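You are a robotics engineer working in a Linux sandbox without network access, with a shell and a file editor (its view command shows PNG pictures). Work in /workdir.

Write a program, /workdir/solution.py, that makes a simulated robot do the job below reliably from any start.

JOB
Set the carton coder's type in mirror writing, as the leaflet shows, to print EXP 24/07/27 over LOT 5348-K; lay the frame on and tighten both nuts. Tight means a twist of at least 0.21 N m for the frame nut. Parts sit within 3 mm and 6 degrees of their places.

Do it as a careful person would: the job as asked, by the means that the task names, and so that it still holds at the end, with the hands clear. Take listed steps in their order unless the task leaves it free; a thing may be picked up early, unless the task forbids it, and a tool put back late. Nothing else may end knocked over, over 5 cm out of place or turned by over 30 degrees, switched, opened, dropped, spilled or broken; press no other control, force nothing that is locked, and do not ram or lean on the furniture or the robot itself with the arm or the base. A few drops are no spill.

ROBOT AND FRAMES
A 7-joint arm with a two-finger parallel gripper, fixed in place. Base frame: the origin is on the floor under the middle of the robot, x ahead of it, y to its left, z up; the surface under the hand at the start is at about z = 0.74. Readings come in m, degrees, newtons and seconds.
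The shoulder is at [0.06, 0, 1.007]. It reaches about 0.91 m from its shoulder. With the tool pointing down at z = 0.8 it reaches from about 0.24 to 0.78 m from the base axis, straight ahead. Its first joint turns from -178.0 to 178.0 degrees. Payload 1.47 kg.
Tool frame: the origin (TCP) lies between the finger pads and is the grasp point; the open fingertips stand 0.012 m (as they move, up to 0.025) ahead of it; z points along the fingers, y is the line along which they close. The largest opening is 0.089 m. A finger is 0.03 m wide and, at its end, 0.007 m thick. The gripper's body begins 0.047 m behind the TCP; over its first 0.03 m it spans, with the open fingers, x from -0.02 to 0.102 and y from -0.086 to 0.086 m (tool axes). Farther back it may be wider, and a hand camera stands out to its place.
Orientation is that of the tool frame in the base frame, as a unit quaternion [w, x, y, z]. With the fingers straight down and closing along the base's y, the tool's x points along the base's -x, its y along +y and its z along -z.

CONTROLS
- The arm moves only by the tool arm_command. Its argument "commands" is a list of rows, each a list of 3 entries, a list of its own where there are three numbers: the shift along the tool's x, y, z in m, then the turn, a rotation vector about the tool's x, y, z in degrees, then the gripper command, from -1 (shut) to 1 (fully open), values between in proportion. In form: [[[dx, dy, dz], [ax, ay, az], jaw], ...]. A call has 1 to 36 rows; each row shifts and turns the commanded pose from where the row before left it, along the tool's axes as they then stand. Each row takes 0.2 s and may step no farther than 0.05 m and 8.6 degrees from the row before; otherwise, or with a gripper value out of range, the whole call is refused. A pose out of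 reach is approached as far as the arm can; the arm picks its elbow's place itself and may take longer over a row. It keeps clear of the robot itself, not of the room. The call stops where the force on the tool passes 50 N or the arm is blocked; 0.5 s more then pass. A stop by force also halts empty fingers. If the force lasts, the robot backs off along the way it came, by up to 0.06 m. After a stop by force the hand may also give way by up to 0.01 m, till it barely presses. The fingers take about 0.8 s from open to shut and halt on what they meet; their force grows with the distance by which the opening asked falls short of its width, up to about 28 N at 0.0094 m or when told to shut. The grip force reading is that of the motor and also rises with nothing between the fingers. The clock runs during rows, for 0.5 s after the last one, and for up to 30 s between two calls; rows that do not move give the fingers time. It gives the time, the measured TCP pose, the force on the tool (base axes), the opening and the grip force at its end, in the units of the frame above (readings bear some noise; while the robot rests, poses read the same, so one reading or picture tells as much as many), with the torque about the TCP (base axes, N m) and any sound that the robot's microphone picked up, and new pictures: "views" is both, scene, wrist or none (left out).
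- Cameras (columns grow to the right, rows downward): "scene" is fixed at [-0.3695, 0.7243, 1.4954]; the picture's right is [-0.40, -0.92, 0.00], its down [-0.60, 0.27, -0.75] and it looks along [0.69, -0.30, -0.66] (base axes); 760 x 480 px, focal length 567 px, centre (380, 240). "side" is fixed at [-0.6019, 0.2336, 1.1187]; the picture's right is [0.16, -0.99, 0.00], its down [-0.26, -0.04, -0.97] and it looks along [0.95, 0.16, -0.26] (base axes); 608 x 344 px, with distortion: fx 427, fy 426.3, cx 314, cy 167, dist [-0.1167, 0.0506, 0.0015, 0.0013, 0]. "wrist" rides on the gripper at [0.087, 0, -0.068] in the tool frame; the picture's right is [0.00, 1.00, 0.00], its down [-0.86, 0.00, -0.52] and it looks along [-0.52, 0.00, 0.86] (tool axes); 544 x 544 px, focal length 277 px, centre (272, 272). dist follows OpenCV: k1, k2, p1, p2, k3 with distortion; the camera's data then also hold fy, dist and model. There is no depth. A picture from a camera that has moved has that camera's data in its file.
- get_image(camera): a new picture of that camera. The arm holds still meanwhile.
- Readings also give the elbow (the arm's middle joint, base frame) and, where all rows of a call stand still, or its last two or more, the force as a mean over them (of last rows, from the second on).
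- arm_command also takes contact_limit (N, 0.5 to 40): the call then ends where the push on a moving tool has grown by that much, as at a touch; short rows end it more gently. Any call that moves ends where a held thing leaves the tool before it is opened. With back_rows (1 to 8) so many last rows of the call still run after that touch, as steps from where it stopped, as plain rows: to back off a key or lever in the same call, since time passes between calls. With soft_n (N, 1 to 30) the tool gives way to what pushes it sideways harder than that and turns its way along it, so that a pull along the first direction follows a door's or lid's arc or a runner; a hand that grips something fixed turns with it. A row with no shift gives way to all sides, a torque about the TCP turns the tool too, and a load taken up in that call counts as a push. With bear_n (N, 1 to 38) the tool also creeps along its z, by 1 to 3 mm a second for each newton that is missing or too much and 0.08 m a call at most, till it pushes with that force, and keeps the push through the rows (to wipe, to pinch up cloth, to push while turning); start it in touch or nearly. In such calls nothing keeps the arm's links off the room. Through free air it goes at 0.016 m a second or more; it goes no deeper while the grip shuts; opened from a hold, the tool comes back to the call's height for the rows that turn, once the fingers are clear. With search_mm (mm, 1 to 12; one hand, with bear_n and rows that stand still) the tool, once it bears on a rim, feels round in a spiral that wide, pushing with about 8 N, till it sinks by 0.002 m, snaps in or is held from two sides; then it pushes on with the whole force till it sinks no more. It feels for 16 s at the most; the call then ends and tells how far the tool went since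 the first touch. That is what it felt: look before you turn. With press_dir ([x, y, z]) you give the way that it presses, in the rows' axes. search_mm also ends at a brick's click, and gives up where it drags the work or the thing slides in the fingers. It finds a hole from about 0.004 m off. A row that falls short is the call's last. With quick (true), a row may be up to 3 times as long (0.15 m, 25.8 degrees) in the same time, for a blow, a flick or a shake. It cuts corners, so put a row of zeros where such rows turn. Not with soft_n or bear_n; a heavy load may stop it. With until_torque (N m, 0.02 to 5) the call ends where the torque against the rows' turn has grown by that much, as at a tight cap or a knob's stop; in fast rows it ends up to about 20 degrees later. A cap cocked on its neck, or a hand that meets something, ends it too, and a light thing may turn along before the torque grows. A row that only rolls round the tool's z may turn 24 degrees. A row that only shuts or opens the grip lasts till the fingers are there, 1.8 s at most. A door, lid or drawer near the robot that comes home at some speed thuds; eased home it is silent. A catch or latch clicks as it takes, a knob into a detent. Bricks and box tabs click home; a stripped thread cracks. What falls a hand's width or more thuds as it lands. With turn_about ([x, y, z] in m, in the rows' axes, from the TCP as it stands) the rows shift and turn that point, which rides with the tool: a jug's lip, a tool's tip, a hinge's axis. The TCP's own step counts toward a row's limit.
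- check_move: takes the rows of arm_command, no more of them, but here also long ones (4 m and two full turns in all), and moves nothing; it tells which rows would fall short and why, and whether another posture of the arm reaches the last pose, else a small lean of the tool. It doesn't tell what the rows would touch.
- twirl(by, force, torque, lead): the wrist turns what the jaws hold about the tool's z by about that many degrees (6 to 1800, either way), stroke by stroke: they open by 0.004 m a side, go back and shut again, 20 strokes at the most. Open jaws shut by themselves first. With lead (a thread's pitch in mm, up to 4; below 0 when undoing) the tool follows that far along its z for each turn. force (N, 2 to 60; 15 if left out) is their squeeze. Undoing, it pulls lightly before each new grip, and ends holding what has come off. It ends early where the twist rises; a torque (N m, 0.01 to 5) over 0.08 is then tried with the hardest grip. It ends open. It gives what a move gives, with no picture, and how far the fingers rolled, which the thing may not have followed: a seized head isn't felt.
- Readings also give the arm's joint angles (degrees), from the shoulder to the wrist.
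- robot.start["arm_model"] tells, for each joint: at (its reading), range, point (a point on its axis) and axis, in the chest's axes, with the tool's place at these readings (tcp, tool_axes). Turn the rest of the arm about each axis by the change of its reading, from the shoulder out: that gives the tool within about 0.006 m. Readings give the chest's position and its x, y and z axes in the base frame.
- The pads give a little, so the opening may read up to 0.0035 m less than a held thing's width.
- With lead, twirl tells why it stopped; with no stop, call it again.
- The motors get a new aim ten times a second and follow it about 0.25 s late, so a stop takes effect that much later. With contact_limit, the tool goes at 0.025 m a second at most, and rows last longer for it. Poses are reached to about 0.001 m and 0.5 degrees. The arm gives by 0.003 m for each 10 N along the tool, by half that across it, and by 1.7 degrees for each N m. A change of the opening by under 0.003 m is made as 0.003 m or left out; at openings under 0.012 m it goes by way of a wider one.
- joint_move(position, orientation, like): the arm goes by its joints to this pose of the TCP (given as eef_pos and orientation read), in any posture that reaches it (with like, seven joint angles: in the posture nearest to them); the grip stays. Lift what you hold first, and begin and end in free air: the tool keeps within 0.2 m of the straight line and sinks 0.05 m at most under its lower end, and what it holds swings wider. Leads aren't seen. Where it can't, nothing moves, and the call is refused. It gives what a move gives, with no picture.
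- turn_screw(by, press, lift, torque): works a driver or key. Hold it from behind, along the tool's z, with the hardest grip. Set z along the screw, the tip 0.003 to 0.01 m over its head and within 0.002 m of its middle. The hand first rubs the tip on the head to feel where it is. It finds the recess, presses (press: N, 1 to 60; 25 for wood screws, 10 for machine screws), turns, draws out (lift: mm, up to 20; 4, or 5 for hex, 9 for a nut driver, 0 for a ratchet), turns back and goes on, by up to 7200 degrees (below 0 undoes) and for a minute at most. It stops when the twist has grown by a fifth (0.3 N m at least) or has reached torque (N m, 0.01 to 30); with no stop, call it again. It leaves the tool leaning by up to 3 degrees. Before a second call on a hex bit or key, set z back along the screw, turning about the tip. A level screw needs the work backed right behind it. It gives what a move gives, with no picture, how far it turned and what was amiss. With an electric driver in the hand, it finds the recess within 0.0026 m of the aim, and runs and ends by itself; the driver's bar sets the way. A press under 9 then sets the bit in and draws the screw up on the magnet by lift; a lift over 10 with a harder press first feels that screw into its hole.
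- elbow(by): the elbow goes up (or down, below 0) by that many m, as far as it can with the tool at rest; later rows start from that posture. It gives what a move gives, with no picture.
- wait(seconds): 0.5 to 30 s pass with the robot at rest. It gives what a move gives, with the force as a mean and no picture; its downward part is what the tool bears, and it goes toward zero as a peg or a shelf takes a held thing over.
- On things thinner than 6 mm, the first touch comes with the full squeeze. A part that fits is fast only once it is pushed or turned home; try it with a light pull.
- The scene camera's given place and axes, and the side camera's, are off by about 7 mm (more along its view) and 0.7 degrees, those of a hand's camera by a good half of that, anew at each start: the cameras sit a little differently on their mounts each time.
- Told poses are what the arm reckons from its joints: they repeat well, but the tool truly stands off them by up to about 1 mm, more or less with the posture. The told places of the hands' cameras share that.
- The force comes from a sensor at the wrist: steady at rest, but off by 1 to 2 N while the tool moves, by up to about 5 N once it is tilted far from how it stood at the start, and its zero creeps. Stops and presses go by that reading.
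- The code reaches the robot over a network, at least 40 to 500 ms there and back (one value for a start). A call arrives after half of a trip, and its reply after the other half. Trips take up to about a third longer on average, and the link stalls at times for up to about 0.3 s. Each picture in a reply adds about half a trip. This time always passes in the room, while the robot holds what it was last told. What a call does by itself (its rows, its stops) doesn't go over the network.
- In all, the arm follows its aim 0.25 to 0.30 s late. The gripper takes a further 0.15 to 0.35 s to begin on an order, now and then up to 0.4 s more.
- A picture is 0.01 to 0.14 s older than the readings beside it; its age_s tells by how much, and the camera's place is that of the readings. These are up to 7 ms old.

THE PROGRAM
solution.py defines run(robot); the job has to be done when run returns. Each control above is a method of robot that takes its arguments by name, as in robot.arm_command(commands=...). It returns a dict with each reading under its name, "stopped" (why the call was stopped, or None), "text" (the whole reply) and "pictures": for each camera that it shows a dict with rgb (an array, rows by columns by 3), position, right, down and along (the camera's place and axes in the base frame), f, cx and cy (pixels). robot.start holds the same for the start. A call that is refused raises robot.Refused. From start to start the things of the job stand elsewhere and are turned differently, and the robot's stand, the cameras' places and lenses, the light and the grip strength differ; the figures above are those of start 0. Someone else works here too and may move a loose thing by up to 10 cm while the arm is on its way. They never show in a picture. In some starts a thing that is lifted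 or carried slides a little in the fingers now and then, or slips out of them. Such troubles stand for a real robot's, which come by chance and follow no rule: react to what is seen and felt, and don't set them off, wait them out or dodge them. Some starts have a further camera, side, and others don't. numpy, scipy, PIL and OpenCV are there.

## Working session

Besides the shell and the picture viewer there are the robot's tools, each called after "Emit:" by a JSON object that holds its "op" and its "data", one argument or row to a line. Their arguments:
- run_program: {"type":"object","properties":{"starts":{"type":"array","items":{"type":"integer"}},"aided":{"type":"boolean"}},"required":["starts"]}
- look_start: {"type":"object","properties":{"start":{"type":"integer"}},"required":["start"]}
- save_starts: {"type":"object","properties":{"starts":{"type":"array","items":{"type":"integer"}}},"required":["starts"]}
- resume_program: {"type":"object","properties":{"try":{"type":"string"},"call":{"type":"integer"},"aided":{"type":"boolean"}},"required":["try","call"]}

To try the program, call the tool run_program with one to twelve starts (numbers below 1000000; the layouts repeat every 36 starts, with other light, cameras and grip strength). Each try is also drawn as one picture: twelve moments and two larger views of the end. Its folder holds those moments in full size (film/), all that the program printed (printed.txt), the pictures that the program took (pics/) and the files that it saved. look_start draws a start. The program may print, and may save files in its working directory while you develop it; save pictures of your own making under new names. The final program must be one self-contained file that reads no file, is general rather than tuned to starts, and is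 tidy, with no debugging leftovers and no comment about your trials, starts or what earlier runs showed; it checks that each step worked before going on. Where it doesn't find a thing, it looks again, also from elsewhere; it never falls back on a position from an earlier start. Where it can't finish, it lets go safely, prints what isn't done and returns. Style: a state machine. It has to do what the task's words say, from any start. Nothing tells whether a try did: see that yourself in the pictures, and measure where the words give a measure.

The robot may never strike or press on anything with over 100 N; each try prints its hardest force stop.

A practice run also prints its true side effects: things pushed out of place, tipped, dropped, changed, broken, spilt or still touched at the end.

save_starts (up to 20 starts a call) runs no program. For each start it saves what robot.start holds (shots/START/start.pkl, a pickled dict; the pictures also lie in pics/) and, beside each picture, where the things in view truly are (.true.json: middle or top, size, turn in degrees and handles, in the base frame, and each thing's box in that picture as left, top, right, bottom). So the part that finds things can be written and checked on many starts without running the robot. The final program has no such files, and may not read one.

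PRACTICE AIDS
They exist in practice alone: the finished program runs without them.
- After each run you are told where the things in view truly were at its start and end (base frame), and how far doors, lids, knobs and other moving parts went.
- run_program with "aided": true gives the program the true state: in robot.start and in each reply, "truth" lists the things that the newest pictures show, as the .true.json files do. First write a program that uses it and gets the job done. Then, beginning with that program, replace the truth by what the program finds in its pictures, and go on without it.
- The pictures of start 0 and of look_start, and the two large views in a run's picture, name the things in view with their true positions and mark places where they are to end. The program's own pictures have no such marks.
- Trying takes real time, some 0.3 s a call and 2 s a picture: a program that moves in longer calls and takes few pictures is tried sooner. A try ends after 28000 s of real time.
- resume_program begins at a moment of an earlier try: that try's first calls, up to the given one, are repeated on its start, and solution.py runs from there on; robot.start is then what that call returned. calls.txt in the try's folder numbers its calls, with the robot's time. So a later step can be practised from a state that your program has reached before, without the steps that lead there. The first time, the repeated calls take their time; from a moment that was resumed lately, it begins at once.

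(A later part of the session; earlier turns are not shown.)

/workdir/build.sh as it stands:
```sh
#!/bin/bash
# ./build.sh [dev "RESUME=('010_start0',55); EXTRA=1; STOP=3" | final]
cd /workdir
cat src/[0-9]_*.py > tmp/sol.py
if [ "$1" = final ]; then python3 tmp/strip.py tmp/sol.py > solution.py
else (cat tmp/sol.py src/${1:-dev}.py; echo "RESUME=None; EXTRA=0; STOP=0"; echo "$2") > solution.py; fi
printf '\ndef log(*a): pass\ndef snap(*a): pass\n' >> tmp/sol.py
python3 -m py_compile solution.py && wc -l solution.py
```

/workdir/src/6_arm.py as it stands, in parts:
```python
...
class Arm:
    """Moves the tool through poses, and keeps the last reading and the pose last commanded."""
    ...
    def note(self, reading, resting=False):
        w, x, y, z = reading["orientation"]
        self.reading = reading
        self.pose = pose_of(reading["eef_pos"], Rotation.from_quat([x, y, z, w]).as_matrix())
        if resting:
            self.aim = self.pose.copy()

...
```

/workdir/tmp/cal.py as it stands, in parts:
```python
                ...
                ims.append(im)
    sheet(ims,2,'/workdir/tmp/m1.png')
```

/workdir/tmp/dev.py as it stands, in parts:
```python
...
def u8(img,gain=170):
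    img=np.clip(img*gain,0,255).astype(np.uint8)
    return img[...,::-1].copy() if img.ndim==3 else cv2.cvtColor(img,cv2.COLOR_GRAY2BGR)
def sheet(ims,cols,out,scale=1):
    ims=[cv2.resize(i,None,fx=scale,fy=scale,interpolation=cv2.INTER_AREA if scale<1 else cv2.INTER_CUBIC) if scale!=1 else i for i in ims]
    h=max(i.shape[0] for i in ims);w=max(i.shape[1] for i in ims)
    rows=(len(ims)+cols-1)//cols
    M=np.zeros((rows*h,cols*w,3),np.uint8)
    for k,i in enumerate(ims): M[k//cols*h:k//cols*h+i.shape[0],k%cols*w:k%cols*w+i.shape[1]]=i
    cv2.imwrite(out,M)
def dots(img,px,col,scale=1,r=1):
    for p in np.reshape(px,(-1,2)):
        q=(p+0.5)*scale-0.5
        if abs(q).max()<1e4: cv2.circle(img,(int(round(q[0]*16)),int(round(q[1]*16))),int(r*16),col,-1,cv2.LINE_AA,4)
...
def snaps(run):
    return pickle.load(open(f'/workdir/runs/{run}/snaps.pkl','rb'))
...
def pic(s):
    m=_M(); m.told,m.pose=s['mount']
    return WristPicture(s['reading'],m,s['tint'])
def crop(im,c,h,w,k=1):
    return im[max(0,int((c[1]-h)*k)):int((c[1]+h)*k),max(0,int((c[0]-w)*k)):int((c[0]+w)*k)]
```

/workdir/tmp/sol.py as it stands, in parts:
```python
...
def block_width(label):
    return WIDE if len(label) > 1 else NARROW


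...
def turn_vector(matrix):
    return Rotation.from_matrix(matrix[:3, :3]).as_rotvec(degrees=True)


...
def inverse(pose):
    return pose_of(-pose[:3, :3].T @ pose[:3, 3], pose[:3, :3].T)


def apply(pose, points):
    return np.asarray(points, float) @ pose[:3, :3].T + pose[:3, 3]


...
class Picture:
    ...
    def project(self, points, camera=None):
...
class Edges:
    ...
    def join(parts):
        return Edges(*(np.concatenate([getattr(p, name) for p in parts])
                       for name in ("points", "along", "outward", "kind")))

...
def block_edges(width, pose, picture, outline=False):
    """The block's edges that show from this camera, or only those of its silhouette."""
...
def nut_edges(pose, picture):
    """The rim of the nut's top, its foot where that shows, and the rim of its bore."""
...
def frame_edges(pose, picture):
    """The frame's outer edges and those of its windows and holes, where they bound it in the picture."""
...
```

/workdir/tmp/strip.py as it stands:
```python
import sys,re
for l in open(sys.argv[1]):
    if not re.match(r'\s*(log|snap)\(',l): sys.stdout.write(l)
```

```bash
cd /workdir && cut -c1-170 src/4_blocks.py; cat src/5_parts.py tmp/dev.py
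```

```text
# --------------------------------------------------------------------------------------------
# The type blocks

# The outlines of the mirrored glyphs, as seen on a block's face, in tenths of a millimetre.
GLYPHS = {
    "0": "-4,-40 3,-40 11,-33 18,-8 16,23 3,41 -10,36 -18,11 -16,-23 | -1,-62 -17,-57 -32,-41 "
         "-39,-19 -40,13 -36,32 -27,49 -12,60 5,62 18,57 33,39 39,20 40,-15 28,-48 16,-58",
    "2": "-39,-61 -38,-44 -10,-42 -4,-37 -29,7 -31,32 -27,44 -16,56 -2,62 17,62 31,56 38,48 37,28 "
         "18,40 4,41 -6,33 -9,15 1,-7 39,-60 32,-63",
    "3": "3,-64 -16,-58 -30,-42 -33,-19 -25,7 -31,32 -29,42 -19,56 -3,63 15,64 30,57 31,40 4,41 "
         "-5,36 -7,23 -1,16 13,11 14,-4 -7,-16 -10,-30 3,-41 32,-34 35,-49 26,-60",
    "4": "-13,-62 -30,-59 -31,-28 -43,-19 -43,-5 -31,6 -31,57 -25,65 -12,58 43,-12 40,-22 -3,-23 "
         "-8,-29 -8,-57",
    "5": "28,-59 10,-63 -6,-61 -20,-55 -33,-39 -36,-19 -30,0 -19,11 2,18 6,24 3,41 -30,46 -31,56 "
         "-26,63 27,61 28,0 -4,-7 -11,-16 -12,-27 -5,-37 4,-41 36,-34 37,-52",
    "6": "-9,-38 7,-38 14,-30 14,-19 5,-13 -8,-15 -15,-27 | 7,-64 -8,-64 -22,-58 -32,-48 -38,-33 "
         "-38,-19 -31,-3 -21,7 2,17 -22,45 -12,62 7,50 26,28 36,7 40,-14 37,-37 30,-50",
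    "7": "30,-55 21,-59 12,-57 -38,58 -37,65 38,66 42,63 40,45 3,44 -2,40 32,-44",
    "8": "-5,15 4,16 12,26 11,33 4,40 -6,40 -13,33 -12,21 | -3,-40 8,-38 15,-29 12,-17 3,-11 "
         "-7,-12 -16,-22 -15,-32 | -2,-63 -22,-57 -38,-40 -41,-23 -31,4 -38,17 -39,30 -34,46 "
         "-26,55 -9,63 3,64 23,57 36,40 38,22 30,0 39,-14 41,-28 38,-40 29,-52 16,-60",
    "A": "0,-7 11,-1 10,9 4,16 -2,16 -8,7 -7,-2 | -45,-63 -51,-57 -5,62 5,63 22,25 51,-60 47,-63 "
         "35,-60 26,-36 18,-28 -14,-27 -22,-33 -33,-60",
    "K": "-46,-63 -44,-55 10,2 -35,60 -31,63 -11,61 20,28 28,24 33,61 40,64 53,62 56,44 54,-63 "
         "35,-61 32,-24 27,-18 -20,-62",
    "/": "40,-63 28,-61 -40,53 -40,65 -31,65 -24,59 43,-57",
    "-": "-25,-8 -23,11 20,12 25,8 25,-8 21,-11",
    "EXP": "-116,12 -104,9 -95,13 -93,31 -97,40 -110,41 -122,34 -125,24 | -55,-62 -11,-1 -16,13 "
           "-50,53 -50,62 -26,61 3,25 11,26 41,62 67,61 27,9 25,-2 71,-57 81,-44 123,-42 128,-29 "
           "128,-18 123,-11 85,-10 80,-6 83,10 123,12 127,16 126,39 120,43 81,43 76,60 97,64 145,63 "
           "151,59 151,-56 148,-62 48,-64 9,-21 -2,-28 -31,-63 | -72,-63 -91,-61 -93,-18 -99,-11 "
           "-128,-7 -146,9 -147,39 -130,58 -110,63 -74,63 -69,58 -69,-60",
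    "LOT": "10,-42 25,-40 38,-33 48,-19 52,9 45,27 32,39 18,44 6,43 -10,35 -22,18 -25,4 -23,-13 "
           "-16,-27 -3,-38 | 88,-60 83,-51 86,-43 120,-41 130,-34 132,59 145,62 150,57 150,-55 "
           "144,-60 | -107,-60 -112,-52 -113,37 -121,43 -146,44 -148,57 -144,61 -60,60 -57,56 -60,44 "
           "-85,43 -93,36 -93,-53 -96,-59 | 24,-61 -1,-59 -17,-52 -31,-40 -43,-14 -43,15 -34,39 "
           "-15,56 6,63 35,59 53,48 71,14 70,-18 61,-38 41,-56",
}
SYMMETRIC = ("0", "/", "-", "blank")


def block_boxes(width):
    """The body and the foot of a block, each as its lowest and its highest corner."""
    return np.array([[(-width / 2, -BLOCK_DEPTH / 2, -BLOCK_HEIGHT), (width / 2, BLOCK_DEPTH / 2, 0.0)],
                     [(-width / 2, -FOOT_DEPTH / 2, -BLOCK_HEIGHT),
                      (width / 2, FOOT_DEPTH / 2, FOOT_HEIGHT - BLOCK_HEIGHT)]])


def hidden(points, eye, boxes):
    """For each point, whether one of the boxes lies between it and the eye."""
    ray = eye - points
    ray = np.where(abs(ray) < 1e-9, 1e-9, ray)
    result = np.zeros(len(points), bool)
    for low, high in boxes:
        a, b = (low - points) / ray, (high - points) / ray
        result |= np.maximum(np.minimum(a, b).max(axis=1), 0.0) < np.maximum(a, b).min(axis=1)
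    return result


@cache
def block_wire(width):
    """All the edges of a block, with the normals of the two faces that meet at each."""
    body, foot, step = BLOCK_DEPTH / 2, FOOT_DEPTH / 2, FOOT_HEIGHT - BLOCK_HEIGHT
    side = [(body, 0.0), (body, step), (foot, step), (foot, -BLOCK_HEIGHT)]
    corners = np.array([(0.0, y, z) for y, z in side] + [(0.0, -y, z) for y, z in side[::-1]])
    x = np.array([1.0, 0.0, 0.0])
    runs = np.roll(corners, -1, axis=0) - corners
    normals = np.cross(x, runs / np.linalg.norm(runs, axis=1, keepdims=True))
    lines, others = [], []
    for i, corner in enumerate(corners):
        for end in (-x, x):
            start = corner + end * width / 2
            lines.append(Edges.line(start, start + runs[i], normals[i], spacing=0.0017))
            others.append(end)
        if abs(corner[1]) > body or corner[2] == 0.0:
            lines.append(Edges.line(corner - x * width / 2, corner + x * width / 2, normals[i], spacing=0.0017))
            others.append(normals[i - 1])
    return Edges.join(lines), np.concatenate([[n] * len(e.points) for n, e in zip(others, lines)])


def block_edges(width, pose, picture, outline=False):
    """The block's edges that show from this camera, or only those of its silhouette."""
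    edges, other = block_wire(width)
    eye = apply(inverse(pose), picture.camera[:3, 3])
    first, second = (((eye - edges.points) * n).sum(axis=1) > 0 for n in (edges.outward, other))
    keep = first != second if outline else first | second
    outward = np.where((first & ~second)[:, None], other, edges.outward)
    keep &= ~hidden(edges.points + 2e-4 * (edges.outward + other), eye, block_boxes(width))
    if outline:
        keep &= ~hidden(eye + 3 * (edges.points + 1e-3 * outward - eye), eye, block_boxes(width))
    return Edges(edges.points, edges.along, outward, np.full(len(keep), DARKER if outline else COLOUR)).select(keep)


def cream(picture):
    """Where the picture has the blocks' colour, the glyphs filled in."""
    yellow = (picture.red - picture.blue > 0.11) & (picture.bright > 0.28)
    white = (picture.red > -0.08) & (picture.blue - picture.red < 0.07) & (picture.bright > 0.7)
    mask = cv2.medianBlur((yellow | white).astype(np.uint8), 3)
    closed = cv2.morphologyEx(mask, cv2.MORPH_CLOSE, np.ones((3, 3)))
    _, gaps, stats, _ = cv2.connectedComponentsWithStats(1 - closed, connectivity=4)
    return np.maximum(closed, (stats[:, cv2.CC_STAT_AREA] < 1500)[gaps])


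def silhouette(boxes, pose, plane, picture, half, step):
    """The silhouette of the boxes, in a top view of the plane."""
    eye = apply(inverse(plane), picture.camera[:3, 3])
    count = round(half / step)
    image = np.zeros((2 * count + 1,) * 2, np.uint8)
    for low, high in boxes:
        corners = apply(inverse(plane) @ pose, box_corners(low, high))
        flat = eye[:2] + (corners[:, :2] - eye[:2]) * eye[2] / (eye[2] - corners[:, 2:])
        cv2.fillConvexPoly(image, cv2.convexHull(((flat / step + count) * 16).astype(np.int32)), 1, shift=4)
    return image


def match_block(picture, mask, width, poses, slack):
    """Slides the block's silhouette at each pose over the mask; gives the best pose and its score."""
    step, half = 0.001, 0.046
    plane = pose_of(apply(poses[0], (0.0, 0.0, -BLOCK_HEIGHT / 2)))
    view = picture.sample((mask - 0.5) * picture.clear, picture.top_view(plane, (half + slack,) * 2, step))
    options = []
    for pose in poses:
        inside = silhouette(block_boxes(width), pose, plane, picture, half, step)
        around = cv2.dilate(inside, np.ones((11, 11))) - inside
        core = cv2.erode(inside, np.ones((11, 11)))
        kernel = contrast(inside - 0.7 * core, around).astype(np.float32)
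        _, score, _, (column, row) = cv2.minMaxLoc(cv2.matchTemplate(view, kernel, cv2.TM_CCORR))
        options.append((shifted(pose, (column * step - slack, row * step - slack, 0.0)), score))
    return max(options, key=lambda option: option[1])


@cache
def glyph_pattern(label, blur):
    """The inner part of a block's face at 0.5 mm, blurred by that many tenths of a millimetre."""
    columns, rows = round(block_width(label) / 2 / 0.0005) - 2, 16
    middle = np.array([5 * columns + 2, 5 * rows + 2])
    image = np.ones(2 * middle[::-1] + 1, np.float32)
    cv2.fillPoly(image, [np.array([pair.split(",") for pair in outline.split()], np.int32) + middle
                         for outline in GLYPHS[label].split("|")], 0.0)
    return cv2.GaussianBlur(image, (0, 0), blur)[2::5, 2::5].copy()


def read_face(picture, pose, width, upright):
    """The block's label, its pose with the glyph upright, and how sure the reading is.

    Where both ways round match alike, the one nearer to the yaw 'upright' is taken.
    """
    pixels = picture.top_view(pose @ pose_of((0.0, 0.0, 0.0005)), (width / 2, 0.009), 0.0005)
    face = picture.sample(picture.grey, pixels)
    if picture.sample(picture.clear, pixels[3:-3, 3:-3]).min() < 0.99:
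        return None, pose, 0.0
    ways = [(pose, face), (pose @ level_pose(0, 0, 0, 180), face[::-1, ::-1].copy())]
    ways.sort(key=lambda way: abs(wrap(yaw_of(way[0]) - upright)))
    dark, light = np.percentile(face[4:-4, 4:-4], (2, 80))
    if dark > 0.72 * light:
        tinge = np.median(picture.sample(picture.red - picture.blue, pixels))
        return ("blank", ways[0][0], 0.85) if width == WIDE and tinge < 0.3 and light > 0.5 else (None, pose, 0.0)
    blur = int(np.clip(np.linalg.norm(picture.camera[:3, 3] - pose[:3, 3]) / picture.focal[0] * 8e3, 3, 9))
    options = []
    for label in (label for label in GLYPHS if block_width(label) == width):
        first, second = (cv2.matchTemplate(view, glyph_pattern(label, blur), cv2.TM_CCOEFF_NORMED).max()
                         for _, view in ways)
        turned = label not in SYMMETRIC and second > first + 0.04
        options.append((label, ways[int(turned)][0], float(max(first, second))))
    return max(options, key=lambda option: option[2])


def fit_block(picture, pose, width, upright, slack=0.010, spins=(-10, 0, 10)):
    """The standing block of that width near this pose, or None."""
    mask = picture.mask(cream)
    pose, match = match_block(picture, mask, width, [pose @ level_pose(0, 0, 0, a) for a in spins], slack)
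    if match < 0.45:
        return None
    fit = fit_edges([picture], partial(block_edges, width), pose, (2, 2, 0, 0, 0, 6), (3.0, 2.0, 1.5))
    label, pose, sure = read_face(picture, fit.pose, width, upright)
    if label is None or sure < 0.72 or fit.share < (0.6 if label == "blank" else 0.45):
        return None
    return Part(label, pose, picture.favours(pose) * min(sure, fit.share + 0.2))


def find_blocks(picture, floor, upright):
    """All standing blocks in a picture; floor(picture, point) gives the height to stand on."""
    found = []
    for point in picture.blobs(picture.mask(cream), BENCH_Z + 0.02, 0.008, 0.032):
        z = floor(picture, point) + BLOCK_HEIGHT
        place = along_ray(picture.camera[:3, 3], point, z - BLOCK_HEIGHT / 2)
        poses = [level_pose(place[0], place[1], z, yaw) for yaw in range(0, 180, 12)]
        options = [(*match_block(picture, picture.mask(cream), width, poses, 0.012), width)
                   for width in (NARROW, WIDE)]
        for pose, _, width in sorted(options, key=lambda option: -option[1]):
            block = fit_block(picture, pose, width, upright, 0.003, (-8, -4, 0, 4, 8))
            if block:
                found.append(block)
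                break
    return found


# --------------------------------------------------------------------------------------------
# The nuts and the frame

def nut_edges(pose, picture):
    """The rim of the nut's top, its foot where that shows, and the rim of its bore."""
    eye = apply(inverse(pose), picture.camera[:3, 3])
    rim = Edges.circle(np.zeros(3), NUT_RADIUS, COLOUR, 48)
    rim.kind[rim.outward @ eye > NUT_RADIUS + 0.2 * eye[2]] = DARKER
    rim = rim.select(abs(rim.outward @ eye - NUT_RADIUS - 0.1 * eye[2]) > 0.1 * eye[2])
    return Edges.join([rim, Edges.circle(np.zeros(3), NUT_BORE, BRIGHTER, 16)])


def bores(picture, plane, extent):
    """The points of the plane where a black spot lies in the middle of an even, dark grey disc."""
    step = 0.001
    pixels = picture.top_view(plane, (extent, extent), step)
    size = np.linalg.norm(grid((0.011, 0.011), step), axis=-1)
    spot, disc = (np.float32(area / area.sum()) for area in (size < 0.0023, abs(size - 0.0083) < 0.0028))
    view = picture.sample(picture.grey, pixels)
    mean = cv2.filter2D(view, -1, disc) + 1e-3
    spread = np.sqrt(abs(cv2.filter2D(view ** 2, -1, disc) - mean ** 2))
    tinge = cv2.filter2D(picture.sample(abs(picture.red) + abs(picture.blue) + 1 - picture.clear, pixels), -1, disc)
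    score = 1 - (cv2.filter2D(view, -1, spot) + 2 * spread) / mean
    score[(mean < 0.12) | (mean > 0.85) | (tinge > 0.25)] = 0.0
    return [apply(plane, (x, y, 0.0)) for x, y, _, _ in peaks(score, step, 0.25, 0.008)]


def find_nuts(picture, floor, around=None):
    """The nuts that lie flat in a picture, or only those close around a point."""
    eye = picture.camera[:3, 3]
    plane = pose_of((eye[0], eye[1], BENCH_Z + NUT_HEIGHT) if around is None else around)
    found = []
    for point in bores(picture, plane, min(1.1 * (eye[2] - BENCH_Z), 0.3) if around is None else 0.03):
        z = floor(picture, point) + NUT_HEIGHT
        fit = fit_edges([picture], nut_edges, pose_of(along_ray(eye, point, z)), (3, 3, 0, 0, 0, 0), (3.0, 2.0))
        if fit.share > 0.6 and fit.count > 24:
            found.append(Part("nut", fit.pose, picture.favours(fit.pose) * fit.share))
    return found


def steel(picture):
    return (picture.red > -0.09) & (abs(picture.red - picture.blue) < 0.14) & (picture.bright > 0.55)


def frame_edges(pose, picture):
    """The frame's outer edges and those of its windows and holes, where they bound it in the picture."""
    eye = apply(inverse(pose), picture.camera[:3, 3])
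    lines = []
    for (hx, hy), y, sense in ((HOLDER_HALF, 0.0, 1), (WINDOW_HALF, ROW_Y, -1), (WINDOW_HALF, -ROW_Y, -1)):
        for s in (-1, 1):
            lines += [Edges.line((-hx + 0.003, y + s * hy, 0), (hx - 0.003, y + s * hy, 0), (0, s * sense, 0), spacing=0.005),
                      Edges.line((s * hx, y - hy + 0.002, 0), (s * hx, y + hy - 0.002, 0), (s * sense, 0, 0), spacing=0.002)]
    for s in (-1, 1):
        hole = Edges.circle(np.array([s * STUD_X, 0.0, 0.0]), FRAME_HOLE, count=16)
        hole.outward *= -1
        lines.append(hole)
    edges = Edges.join(lines)
    facing = ((eye - edges.points) * edges.outward).sum(axis=1) / eye[2]
    edges.points[facing > 0, 2] = -FRAME_THICKNESS
    handle = [((-HANDLE_HALF[0], -HANDLE_HALF[1], 0.0), (*HANDLE_HALF, HANDLE_HEIGHT))]
    return edges.select(~hidden(edges.points, eye, handle))


def frame_outline(pose, picture):
    edges = frame_edges(pose, picture)
    edges.kind[:] = DARKER
    return edges


def fit_frame(picture, pose):
    """The frame that lies level near this pose, or None."""
    rough = fit_edges([picture.painted(steel)], frame_outline, pose, (8, 8, 0, 0, 0, 4), (10.0, 5.0, 3.0))
    fit = fit_edges([picture], frame_edges, rough.pose, (3, 3, 0.5, 0, 0, 2), (3.0, 2.0, 1.5))
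    if fit.share < 0.55 or fit.count < 120:
        return None
    return Part("frame", fit.pose, picture.favours(fit.pose) * fit.share * min(fit.count / 300, 1.0))


def find_frame(picture, upright):
    """The frame, if it lies on the bench in this picture, with its yaw near to 'upright'."""
    step, eye = 0.004, picture.camera[:3, 3]
    plane = pose_of((eye[0], eye[1], BENCH_Z + FRAME_THICKNESS))
    view = picture.sample((picture.mask(steel) - 0.5) * picture.clear, picture.top_view(plane, (0.4, 0.4), step))

    def pattern(points):
        plate = in_rectangle(points, HOLDER_HALF, step)
        windows = sum(in_rectangle(points, WINDOW_HALF, step, (0.0, y)) for y in (ROW_Y, -ROW_Y))
        return contrast(plate - windows, in_rectangle(points, np.add(HOLDER_HALF, 0.01), step) - plate + windows)

    score, yaw = match_turned(view, step, pattern, 0.18, upright + np.arange(-90.0, 90.0, 3.0))
    for x, y, row, column in peaks(score, step, 0.45, 0.05)[:1]:
        return fit_frame(picture, plane @ level_pose(x, y, 0.0, yaw[row, column]))
    return None
import pickle,sys,time,glob
sys.path.insert(0,'/workdir/tmp')
from sol import *
def load(s,run='009'):
    return pickle.load(open(f'/workdir/runs/{run}_start{s}/log.pkl','rb'))
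def u8(img,gain=170):
    img=np.clip(img*gain,0,255).astype(np.uint8)
    return img[...,::-1].copy() if img.ndim==3 else cv2.cvtColor(img,cv2.COLOR_GRAY2BGR)
def sheet(ims,cols,out,scale=1):
    ims=[cv2.resize(i,None,fx=scale,fy=scale,interpolation=cv2.INTER_AREA if scale<1 else cv2.INTER_CUBIC) if scale!=1 else i for i in ims]
    h=max(i.shape[0] for i in ims);w=max(i.shape[1] for i in ims)
    rows=(len(ims)+cols-1)//cols
    M=np.zeros((rows*h,cols*w,3),np.uint8)
    for k,i in enumerate(ims): M[k//cols*h:k//cols*h+i.shape[0],k%cols*w:k%cols*w+i.shape[1]]=i
    cv2.imwrite(out,M)
def dots(img,px,col,scale=1,r=1):
    for p in np.reshape(px,(-1,2)):
        q=(p+0.5)*scale-0.5
        if abs(q).max()<1e4: cv2.circle(img,(int(round(q[0]*16)),int(round(q[1]*16))),int(r*16),col,-1,cv2.LINE_AA,4)
def masked(p):
    im=u8(p.rgb); cs,_=cv2.findContours((p.clear<0.5).astype(np.uint8),cv2.RETR_LIST,cv2.CHAIN_APPROX_SIMPLE); cv2.drawContours(im,cs,-1,(0,0,255),1); return im
def snaps(run):
    return pickle.load(open(f'/workdir/runs/{run}/snaps.pkl','rb'))
class _M: pass
def pic(s):
    m=_M(); m.told,m.pose=s['mount']
    return WristPicture(s['reading'],m,s['tint'])
def crop(im,c,h,w,k=1):
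    return im[max(0,int((c[1]-h)*k)):int((c[1]+h)*k),max(0,int((c[0]-w)*k)):int((c[0]+w)*k)]
```

```bash
cd /workdir && cut -c1-230 runs/012_start0/log.txt; echo; cut -c1-230 runs/012_start14/log.txt | tail -40
```

```text
[0] == find_holder EXP clock 0 real 0
[6] cal 0.9340 1543 <375.5 467.5 760.0|-0.06 -0.01 -44.97> <0.9 -2.3 -1.9|0.05 -0.20 -0.25>
[6] == survey EXP clock 19 real 15
[16] == choose EXP clock 55 real 58
[16] == approach EXP clock 55 real 58
[17] approach EXP<355.8 256.1 772.0|0.00 0.00 60.28> t0.42 EXP<356.0 256.2 772.0|0.00 0.00 60.32> t0.56 grip(h0 l0 z8 o38 D)
[17] == take EXP clock 59 real 60
[20] shut 0.0180 0.0180 <0.7 -0.2 -0.2|0.16 -0.04 0.22>
[23] == set_block EXP clock 67 real 67
[24] holder 0.8115 155 <-0.0 -0.2 0.2|0.00 0.00 0.10>
[29] lower <-0.3 -0.5 -0.7|0.04 0.21 -0.16> [ -0.2   0.5 -20.3]
[30] lowered -0.0005 True [0.1, 0.1, 0.0] [ -0.5   0.4 -32.5]
[32] == choose 2 clock 84 real 83
[32] == approach 2 clock 84 real 83
[33] approach 2<224.4 683.3 776.0|0.00 0.00 -59.68> t0.51 2<224.7 683.4 776.0|0.00 0.00 -58.70> t0.61 grip(h90 l12 z7 o33 relay)
[33] == take 2 clock 88 real 85
[36] shut 0.0152 0.0152 <-0.0 -1.1 -0.2|0.10 0.06 -0.20>
[39] == stand_aside 2 clock 96 real 92
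[44] lower <0.8 0.3 -0.8|0.36 0.05 0.09> [  0.    0.6 -25.1]
[45] lowered 0.0002 True [0.4, -0.1, 0.0] [ -0.4   0.2 -31.8]
[47] == approach 2 clock 109 real 103
[48] approach 2<269.4 526.8 792.0|0.00 0.00 -44.97> t0.61 2<269.4 526.9 792.0|0.00 0.00 -44.90> t0.54 grip(h180 l0 z14 o30 D)
[48] == take 2 clock 113 real 106
[51] shut 0.0180 0.0180 <0.4 -0.3 0.0|-0.04 -0.11 -0.34>
[54] == set_block 2 clock 121 real 113
[55] holder 0.9172 299 <-0.1 0.2 -0.0|0.00 -0.01 -0.02>
[57] lower <0.4 0.3 0.9|0.00 0.01 -0.09> [ -0.4   0.3 -21.9]
[58] lowered -0.0002 True [0.1, -0.2, -0.1] [  0.7   0.3 -32.2]
[60] == choose 4 clock 132 real 124
[60] == approach 4 clock 132 real 124
[61] approach 4<280.4 717.6 776.0|0.00 0.00 -60.00> t0.48 4<281.2 718.1 776.0|0.00 0.00 -58.87> t0.67 grip(h90 l24 z6 o33 relay)
[61] == take 4 clock 137 real 128
[64] shut 0.0152 0.0152 <-0.7 -0.0 -0.2|-0.15 0.05 0.16>
[67] == stand_aside 4 clock 145 real 138
[71] lower <0.3 0.3 0.1|0.11 -0.19 -0.09> [  0.3   0.2 -26. ]
[72] lowered -0.0000 True [-0.1, 0.0, 0.3] [  0.3   1.1 -32. ]
[74] == approach 4 clock 157 real 151
[75] approach 4<269.4 526.8 792.0|0.00 0.00 -44.97> t0.67 4<269.9 527.0 792.0|0.00 0.00 -44.85> t0.55 grip(h180 l0 z14 o30 D)
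[75] == take 4 clock 162 real 154
[78] shut 0.0180 0.0180 <0.1 -0.8 0.5|0.04 0.11 0.18>
[81] == set_block 4 clock 170 real 161
[82] holder 0.9335 309 <-0.1 0.1 -0.1|0.01 -0.00 -0.03>
[86] lower <-0.6 0.3 0.2|0.16 0.07 -0.15> [  0.5   0.2 -21.2]
[87] lowered -0.0001 True [-0.2, -0.1, -0.1] [  0.1   0.4 -32.1]
[89] == choose / clock 183 real 174
[89] == approach / clock 183 real 174
[90] approach /<168.1 649.1 776.0|0.00 0.00 -57.79> t0.44 /<167.9 648.9 776.0|0.00 0.00 -58.69> t0.55 grip(h180 l0 z8 o38 D)
[90] == take / clock 186 real 177
[93] shut 0.0180 0.0180 <-0.0 -0.2 -0.1|0.04 -0.16 -0.18>
[96] == set_block / clock 195 real 184
[97] holder 0.9342 284 <-0.1 0.2 -0.1|0.00 -0.01 -0.03>
[101] lower <-0.5 0.3 -0.8|-0.02 -0.09 0.21> [  0.5   0.3 -20.2]
[102] lowered 0.0028 True [-0.1, -0.2, 0.2] [  0.3   0.3 -29.2]
[104] holder 0.9408 286 <0.1 0.1 -0.1|0.01 -0.01 -0.04>
[107] lower <0.6 -0.2 0.2|-0.02 -0.09 0.21> [ -0.5  -0.2 -21.2]
[108] lowered 0.0024 True [0.0, -0.1, -0.1] [ -0.6   0.5 -29.6]
[110] holder 0.9441 287 <0.2 -0.1 -0.1|0.01 -0.02 -0.07>
[112] lower <-0.0 -0.3 0.0|-0.02 -0.08 -0.19> [  0.1  -0.3 -21. ]
[113] lowered 0.0026 True [-0.1, -0.2, 0.1] [ -0.4   0.2 -29.4]
[114] GIVEUP block

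[0] == find_holder EXP clock 0 real 0
[6] cal 0.8892 1460 <446.3 165.2 760.0|0.00 -0.01 -89.93> <2.8 -3.7 -2.3|0.08 -0.51 -0.10>
[6] == survey EXP clock 22 real 17
[16] == choose EXP clock 61 real 58
[16] == approach EXP clock 61 real 58
[17] approach EXP<308.0 228.4 772.0|-0.00 -0.00 -165.31> t0.47 EXP<308.3 228.1 772.0|-0.00 -0.00 -165.08> t0.56 grip(h180 l0 z8 o38 D)
[17] == take EXP clock 64 real 60
[20] shut 0.0179 0.0180 <-0.0 0.3 -0.5|0.01 -0.11 -0.01>
[23] == set_block EXP clock 74 real 68
[24] holder 0.8754 274 <0.1 -0.2 -0.1|-0.00 -0.00 -0.03>
[25] lower <0.4 -0.1 0.4|0.23 -0.13 -0.11> [ -0.3  -0.2 -21.4]
[26] lowered -0.0000 True [-0.4, -0.1, 0.5] [  0.    0.1 -32. ]
[28] == choose 2 clock 87 real 80
[28] == approach 2 clock 87 real 80
[29] approach 2<484.5 394.7 776.0|0.00 0.00 -89.87> t0.52 2<484.7 394.4 776.0|-0.00 -0.00 -90.75> t0.57 grip(h180 l0 z8 o38 D)
[29] == take 2 clock 91 real 83
[32] shut 0.0179 0.0180 <-0.5 0.4 0.5|0.08 -0.08 -0.10>
[35] == set_block 2 clock 100 real 90
[36] holder 0.8720 286 <0.4 -0.2 -0.3|0.00 -0.00 0.16>
[37] lower <-0.1 0.5 1.0|0.24 -0.08 -0.07> [  0.1   0.4 -22. ]
[38] lowered 0.0001 True [-0.3, 0.1, 0.4] [  0.1   0.3 -31.9]
[40] == choose 4 clock 112 real 100
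[40] == approach 4 clock 112 real 100
[41] approach 4<550.4 394.5 776.0|-0.00 -0.00 -90.20> t0.50 4<550.6 394.0 776.0|-0.00 -0.00 -90.41> t0.58 grip(h180 l0 z8 o38 D)
[41] == take 4 clock 116 real 102
[44] shut 0.0179 0.0180 <0.2 0.1 0.0|0.00 0.00 -0.25>
[47] == set_block 4 clock 126 real 111
[48] holder 0.8930 292 <0.3 0.2 -0.1|-0.00 -0.01 0.01>
[52] lower <0.5 0.2 0.1|-0.08 0.09 -0.07> [ -0.5   0.2 -21.1]
[53] lowered 0.0048 True [-0.2, -0.3, -0.2] [  0.1   0.1 -27.2]
[55] holder 0.8997 296 <0.2 0.1 -0.1|0.00 -0.00 0.03>
[56] lower <0.0 0.1 -0.0|0.00 0.17 -0.06> [ -0.2   0.1 -21. ]
[57] lowered 0.0054 True [-0.4, -0.3, 0.7] [ -0.1   0.4 -26.6]
[59] holder 0.8815 290 <0.0 0.2 -0.2|0.00 -0.00 -0.01>
[60] lower <0.2 -0.2 0.6|0.00 0.17 -0.09> [ -0.3  -0.2 -21.7]
[61] lowered 0.0056 True [-0.3, -0.2, 0.1] [ -0.1   0.3 -26.4]
[62] GIVEUP block
```

```bash
cd /workdir && grep -v "==\|holder" runs/012_start28/log.txt | cut -c1-200 | tail -32; echo; grep "lowered\|twirl\|GIVE\|+" runs/012_start3/log.txt | cut -c1-260; tail -14 runs/012_start3/log.txt | cut -c1-250
```

```text
[58] shut 0.0179 0.0180 <-0.0 -0.4 0.3|0.16 -0.00 0.07>
[65] lower <-0.4 0.3 -0.3|0.00 0.01 -0.06> [  0.4   0.3 -20.7]
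[66] lowered -0.0001 True [-0.5, -0.5, 0.8] [  0.1   0.1 -32.1]
[69] approach /<392.3 298.7 776.0|0.00 0.00 -80.65> t0.46 /<393.3 298.1 776.0|0.00 0.00 -79.65> t0.57 grip(h180 l0 z8 o38 D)
[72] shut 0.0179 0.0180 <-0.4 0.2 -0.3|0.07 0.09 -0.03>
[78] lower <0.4 -0.2 0.8|-0.23 -0.10 0.04> [ -0.4  -0.1 -21.8]
[79] lowered 0.0002 True [-0.4, -0.6, 0.8] [  0.2  -0.4 -31.8]
[82] approach 0<382.5 -239.6 776.0|-0.00 -0.00 -92.19> t0.50 0<382.3 -239.5 776.0|-0.00 -0.00 -92.54> t0.58 grip(h180 l0 z8 o38 D)
[85] shut 0.0179 0.0180 <0.0 -0.2 0.2|-0.08 0.08 -0.27>
[92] lower <-0.2 0.3 0.2|-0.16 -0.00 -0.06> [  0.2   0.5 -21.2]
[93] lowered -0.0001 True [-0.5, -0.5, 0.1] [  0.4   0.1 -32.1]
[96] approach 7<579.9 -247.0 776.0|-0.00 -0.00 -92.51> t0.48 7<580.5 -246.8 776.0|-0.00 -0.00 -92.26> t0.58 grip(h180 l0 z8 o38 D)
[99] shut 0.0179 0.0180 <-0.1 0.3 0.7|0.00 0.16 0.01>
[106] lower <0.6 0.2 0.3|0.07 -0.08 -0.04> [ -0.5   0.2 -21.3]
[107] lowered 0.0004 True [-0.7, -0.1, 0.3] [  0.1   0.7 -31.6]
[110] approach /<458.4 310.7 776.0|0.00 0.00 -79.42> t0.48 /<458.0 310.5 776.0|0.00 0.00 -80.01> t0.57 grip(h180 l0 z8 o38 D)
[113] shut 0.0179 0.0180 <0.7 -0.3 -0.4|0.07 0.09 -0.24>
[120] lower <-0.5 -0.4 0.4|-0.24 0.07 -0.39> [  0.4  -0.2 -21.4]
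[121] lowered 0.0002 True [-0.6, 0.1, 1.0] [ -0.3  -0.2 -31.8]
[124] approach 2<514.2 -244.7 776.0|-0.00 -0.00 -91.35> t0.51 2<514.4 -244.4 776.0|-0.00 -0.00 -92.30> t0.58 grip(h180 l0 z8 o38 D)
[127] shut 0.0179 0.0180 <0.2 -0.1 0.0|0.16 -0.17 0.13>
[132] lower <0.3 0.1 0.5|0.33 0.15 -0.00> [ -0.4  -0.2 -21.5]
[133] lowered 0.0000 True [-0.9, -0.6, 0.3] [ -0.2   0.  -32. ]
[136] approach 7<578.5 383.0 776.0|0.00 0.00 -78.81> t0.45 7<578.9 383.1 776.0|0.00 0.00 -79.90> t0.57 grip(h180 l0 z8 o38 D)
[139] shut 0.0179 0.0180 <0.9 -0.5 1.1|0.01 -0.16 -0.03>
[148] lower <0.2 0.6 -0.5|0.06 -0.10 -0.28> [ -0.1   0.6 -20.5]
[149] lowered 0.0028 True [-0.4, -0.6, 0.5] [ -0.3   0.4 -29.2]
[156] lower <-0.7 0.4 0.0|0.06 -0.09 -0.24> [  0.8   0.4 -21. ]
[157] lowered 0.0028 True [-0.5, -0.3, 0.4] [  0.5   0.4 -29.2]
[161] lower <0.2 -0.0 -0.4|0.07 -0.09 -0.24> [ -0.2  -0.  -20.5]
[162] lowered 0.0029 True [-0.7, -0.5, 0.3] [ -0.1   0.5 -29.1]
[163] GIVEUP block

[27] lowered 0.0002 True [-0.2, 0.3, 0.5] [  0.2   0.3 -31.8]
[40] lowered 0.0000 True [-0.1, 0.2, 0.6] [  0.3   0.3 -32. ]
[54] lowered -0.0002 True [-1.0, -0.1, 0.9] [  0.1  -0.3 -32.2]
[69] lowered -0.0003 True [-0.1, 0.1, 0.6] [  0.1   0.6 -32.3]
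[82] lowered -0.0000 True [-0.3, -0.5, 0.7] [  0.1  -0.2 -32. ]
[95] lowered 0.0004 True [0.1, 0.0, 0.3] [ -0.    0.9 -31.6]
[108] lowered 0.0002 True [-0.1, 0.0, 0.5] [  0.2   0.4 -31.8]
[122] lowered -0.0005 True [0.0, 0.0, 0.3] [  0.6   0.8 -32.5]
[136] lowered 0.0003 True [-0.4, -0.1, 0.8] [  0.3   0.  -31.7]
[148] lowered 0.0001 True [-0.5, -0.6, 1.3] [ -0.   -0.2 -31.9]
[161] lowered -0.0001 True [0.2, 0.2, 0.5] [  0.4   0.4 -32.1]
[176] lowered -0.0000 True [0.0, -0.3, 0.9] [  0.1  -0.4 -32. ]
[191] lowered -0.0001 True [0.2, 0.2, 0.8] [ -0.1   0.1 -32.1]
[205] lowered -0.0001 True [0.2, 0.2, 0.4] [  0.2  -0.  -32.1]
[218] lowered 0.0002 True [-0.3, 0.1, 1.0] [  0.1  -0.2 -31.8]
[231] lowered 0.0001 True [0.1, 0.0, 0.9] [ -0.4   0.5 -31.9]
[244] lowered -0.0000 True [0.2, 0.0, 0.7] [ -0.6   0.4 -32. ]
[258] lowered -0.0002 True [-0.1, 0.3, -2.3] [-0.6  0.4 -6.2]
[273] lowered 0.0058 True [0.3, 0.3, 0.5] [ -0.2   0.  -10.2]
[275]   + twirl fingers rolled: 1100.0 / strokes: 7
[275] twirl None clock: 628.0
[276]   + twirl fingers rolled: 900.0 / strokes: 6
[276] twirl None clock: 689.5
[277]   + twirl fingers rolled: 182.0 / strokes: 4 / stopped: the twist at the wrist rose to the torque asked for
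[277] twirl the twist at the wrist rose to the torque asked for clock: 723.6
[291] lowered 0.0108 True [0.8, 0.0, -0.3] [ 0.3 -0.6 -5.2]
[292] GIVEUP nut
width: 0.0412
grip_force: 0.1
joint angles: [-4.1, 8.2, -41.8, 142.5, 10.7, 31.9, 18.5]
elbow: [0.1381, -0.0409, 1.291]
 <336.0 -293.7 793.7|-144.20 107.34 0.18>
[278] == choose nut clock 725 real 778
[278] == approach nut clock 725 real 778
[279] approach nut<222.6 -578.0 756.0|0.00 0.00 0.00> t0.44 nut<222.7 -578.1 756.0|0.00 0.00 0.00> t0.58 grip(h-74 l0 z12 o42 D)
[279] == take nut clock 729 real 780
[282] shut 0.0276 0.0270 <-0.7 -0.1 -0.3|-0.11 0.23 0.19>
[285] == start_nut nut clock 738 real 788
[290] lower <0.4 -0.4 -0.2|0.02 0.01 0.24> [ 0.5 -0.3  0.2]
[291] lowered 0.0108 True [0.8, 0.0, -0.3] [ 0.3 -0.6 -5.2]
[292] GIVEUP nut
```

```bash
cd /workdir && cat > tmp/v1.py <<'E'
from dev import *
ims=[]
for run,sel in (('012_start0',slice(-9,None)),('012_start14',slice(-9,None))):
    S=snaps(run)[sel]
    for s in S:
        if s['tag'] not in ('shut','hover','high'): continue
        p=pic(s); im=cv2.resize(u8(p.rgb),None,fx=2,fy=2,interpolation=cv2.INTER_CUBIC)
        pose=p.tool@inverse(s['hold'])
        e=block_edges(block_width(s['label']),pose,p)
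        dots(im,p.project(apply(pose,e.points)),(0,0,255),2,0.8)
        c=p.project(apply(pose,(0,0,-0.012)))
        im=crop(im,c,75,65,2).copy()
        cv2.putText(im,f"{s['tag']} {s['call']}",(3,14),0,0.5,(0,255,255),1)
        ims.append(im)
sheet(ims,4,'/workdir/tmp/m1.png')
print(len(ims))
E
cd tmp && python3 v1.py
```

```text
16
```

View /workdir/tmp/m1.png

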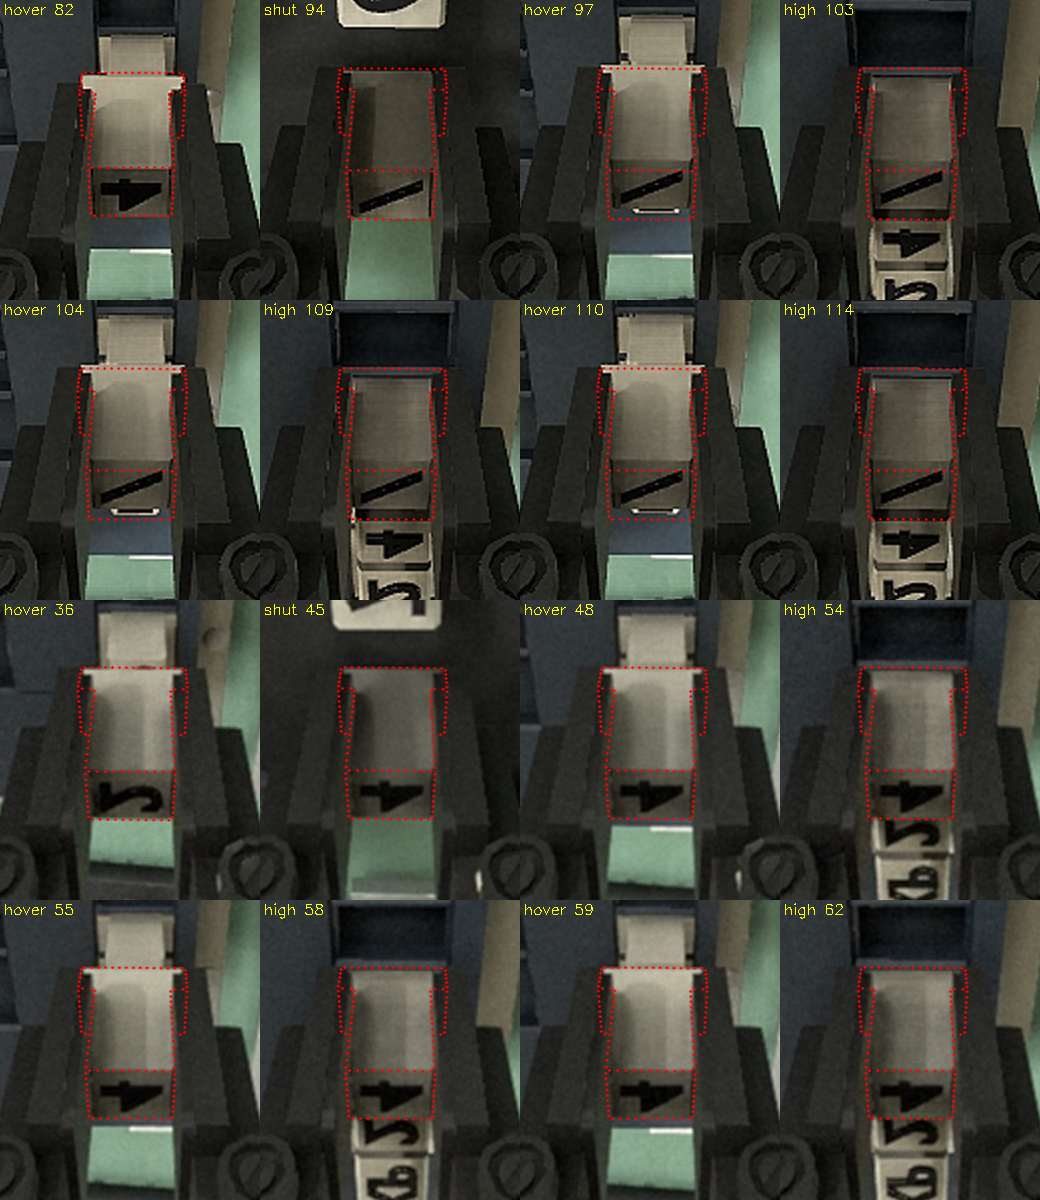

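```bash
cd /workdir && ls runs/012_start14 runs/012_start14/pics | head -30; cat runs/012_start14/printed.txt | head; sed -n 50,64p runs/012_start14/calls.txt | cut -c1-200; cat > tmp/v2.py <<'E'
from dev import *
ims=[]
for run,sel in (('012_start3',slice(-11,None)),('012_start28',slice(-7,-4))):
    S=snaps(run)[sel]
    for s in S:
        p=pic(s); im=cv2.resize(u8(p.rgb),None,fx=2,fy=2,interpolation=cv2.INTER_CUBIC)
        pose=p.tool@inverse(s['hold'])
        if s['tag']!='after':
          if s['label']=='nut': e=nut_edges(pose,p)
          elif s['label']=='frame': e=frame_edges(pose,p)
          else: e=block_edges(block_width(s['label']),pose,p)
          dots(im,p.project(apply(pose,e.points)),(0,0,255),2,0.8)
        c=p.project(apply(pose,(0,0,-0.012)))
        if s['label']=='frame':
            continue
        im=crop(im,c,75,65,2).copy()
        cv2.putText(im,f"{s['tag']} {s['call']}",(3,14),0,0.5,(0,255,255),1)
        ims.append(im)
sheet(ims,4,'/workdir/tmp/m1.png')
print(len(ims))
E
cd tmp && python3 v2.py
```

```text
runs/012_start14:
calls.txt
film
film.png
log.txt
pics
printed.txt
snaps.pkl
solution.py
states.pkl

runs/012_start14/pics:
000_scene.json
000_scene.png
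000_side.json
000_side.png
000_wrist.json
000_wrist.png
003_wrist.json
003_wrist.png
004_wrist.json
004_wrist.png
006_wrist.json
006_wrist.png
007_wrist.json
007_wrist.png
009_wrist.json
009_wrist.png
010_wrist.json
010_wrist.png
Not finished: block
left 18 real 146
50 133.1 s arm_command
51 134.3 s arm_command
52 135.6 s arm_command
53 137.8 s arm_command
54 139.0 s arm_command
55 141.1 s arm_command
56 144.3 s arm_command
57 146.6 s arm_command
58 147.8 s arm_command
59 149.9 s arm_command
60 153.1 s arm_command
61 155.2 s arm_command
62 156.4 s arm_command
10
```

View /workdir/tmp/m1.png

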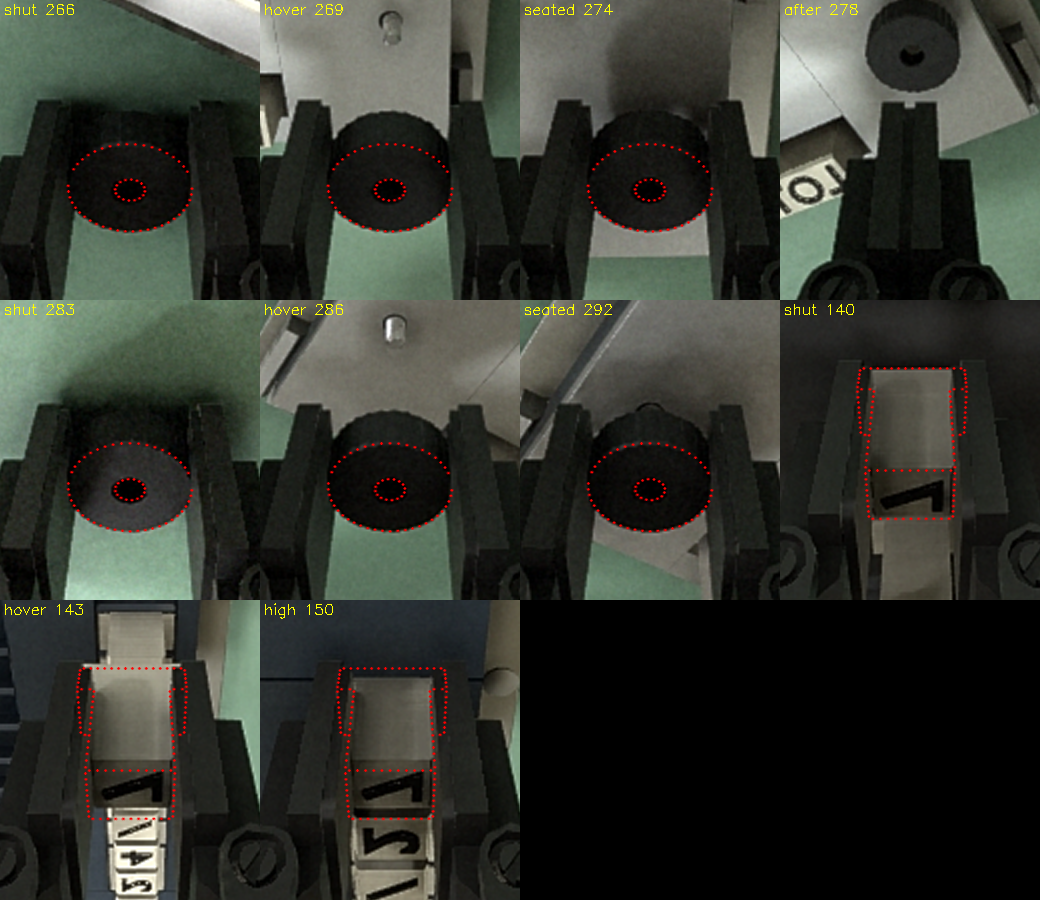

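```bash
cd /workdir
cat > src/exp2.py <<'E'

def log(*a): pass
def snap(*a): pass
def run(robot):
    arm = Arm(robot); arm.jaw = -1.0
    p0 = arm.pose.copy()
    def show(tag, o):
        arm.note(o)
        extra = [l for l in o["text"].split("\n") if l.split(":")[0] not in ("eef_pos", "orientation", "force", "wrist_torque", "width", "grip_force", "joint angles", "elbow", "joints allow a turn about the tool's z of", "chest position", "chest axes")]
        d = inverse(p0) @ arm.pose
        print(tag, (d[:3, 3] * 1e3).round(1), turn_vector(d).round(2), o["force"], o["wrist_torque"], " / ".join(extra))
    still = [[0, 0, 0], [0, 0, 0], -1.0]
    show("start", robot.start)
    show("search", robot.arm_command(commands=[still] * 5, bear_n=BEAR, search_mm=3))
    show("still", robot.arm_command(commands=[still] * 2, views="wrist"))
E
./build.sh exp2 "BEAR=10"
```

```text
1495 solution.py
```

Emit:
{"op": "resume_program", "data": {
  "try": "012_start14",
  "call": 62
}}

```text
start 14: the program ran to its end; ended at 161 s after 2 calls; force stops 0; side effects: dc type is still touched; picture: runs/013_start14/film.png
truly, at the start (base frame, m): expiry word type block middle [0.308, 0.228, 0.757], turned -165.0 degrees; figure two type block middle [0.54, -0.162, 0.761], turned -97.0 degrees; figure four type block middle [0.611, -0.12, 0.761], turned -97.0 degrees; slash type block middle [0.418, 0.395, 0.761], turned -90.0 degrees; figure nought type block middle [0.409, -0.147, 0.761], turned -97.0 degrees; figure seven type block middle [0.55, 0.445, 0.761], turned -90.0 degrees; slash type block middle [0.352, 0.395, 0.761], turned -90.0 degrees; figure two type block middle [0.484, 0.395, 0.761], turned -90.0 degrees; figure seven type block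 middle [0.606, -0.17, 0.761], turned -97.0 degrees; lot word type block middle [0.483, 0.532, 0.757], turned 177.0 degrees; figure five type block middle [0.415, -0.097, 0.761], turned -97.0 degrees; figure three type block middle [0.48, -0.105, 0.761], turned -97.0 degrees; figure four type block middle [0.55, 0.395, 0.761], turned -90.0 degrees; figure eight type block middle [0.484, 0.445, 0.761], turned -90.0 degrees; dash type block middle [0.352, 0.445, 0.761], turned -90.0 degrees; letter k type block middle [0.546, -0.112, 0.761], turned -97.0 degrees
truly, at the end (base frame, m): expiry word type block middle [0.476, 0.089, 0.769], turned -90.0 degrees; figure two type block middle [0.54, -0.162, 0.761], turned -97.0 degrees; figure four type block middle [0.611, -0.12, 0.761], turned -97.0 degrees; slash type block middle [0.418, 0.395, 0.761], turned -90.0 degrees; figure nought type block middle [0.409, -0.147, 0.761], turned -97.0 degrees; figure seven type block middle [0.55, 0.445, 0.761], turned -90.0 degrees; slash type block middle [0.352, 0.395, 0.761], turned -90.0 degrees; figure two type block middle [0.476, 0.118, 0.769], turned -90.0 degrees; figure seven type block middle [0.606, -0.17, 0.761], turned -97.0 degrees; lot word type block middle [0.483, 0.532, 0.757], turned 177.0 degrees; figure five type block middle [0.415, -0.097, 0.761], turned -97.0 degrees; figure three type block middle [0.48, -0.105, 0.761], turned -97.0 degrees; figure four type block middle [0.476, 0.137, 0.769], turned -90.0 degrees; figure eight type block middle [0.484, 0.445, 0.761], turned -90.0 degrees; dash type block middle [0.352, 0.445, 0.761], turned -90.0 degrees; letter k type block middle [0.546, -0.112, 0.761], turned -97.0 degrees
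start [0. 0. 0.] [0. 0. 0.] [-0.1, -0.4, -0.3] [-0.04, 0.0, -0.01] clock: 156.4 / mean force: [-0.14, -0.17, -0.23]
search [-0.6 -0.9  5.8] [-0.08 -0.08  0.73] [0.0, 0.3, 1.2] [-0.07, -0.01, 0.0] clock: 159.5 / mean force: [-1.81, -0.82, 7.16] / the tool went since the first touch: [-0.001, -0.0005, -0.0054] / stopped in row 5: it sank and bears again, or is held from two sides; the commanded pose is now the measured one
still [-0.5 -0.6  5.8] [-0.08 -0.08  0.73] [0.1, 0.2, 0.2] [-0.03, 0.02, 0.0] clock: 160.7 / mean force: [-0.18, 0.17, 0.17]
```

```bash
cd /workdir
./build.sh exp2 "BEAR=8"
```

```text
1495 solution.py
```

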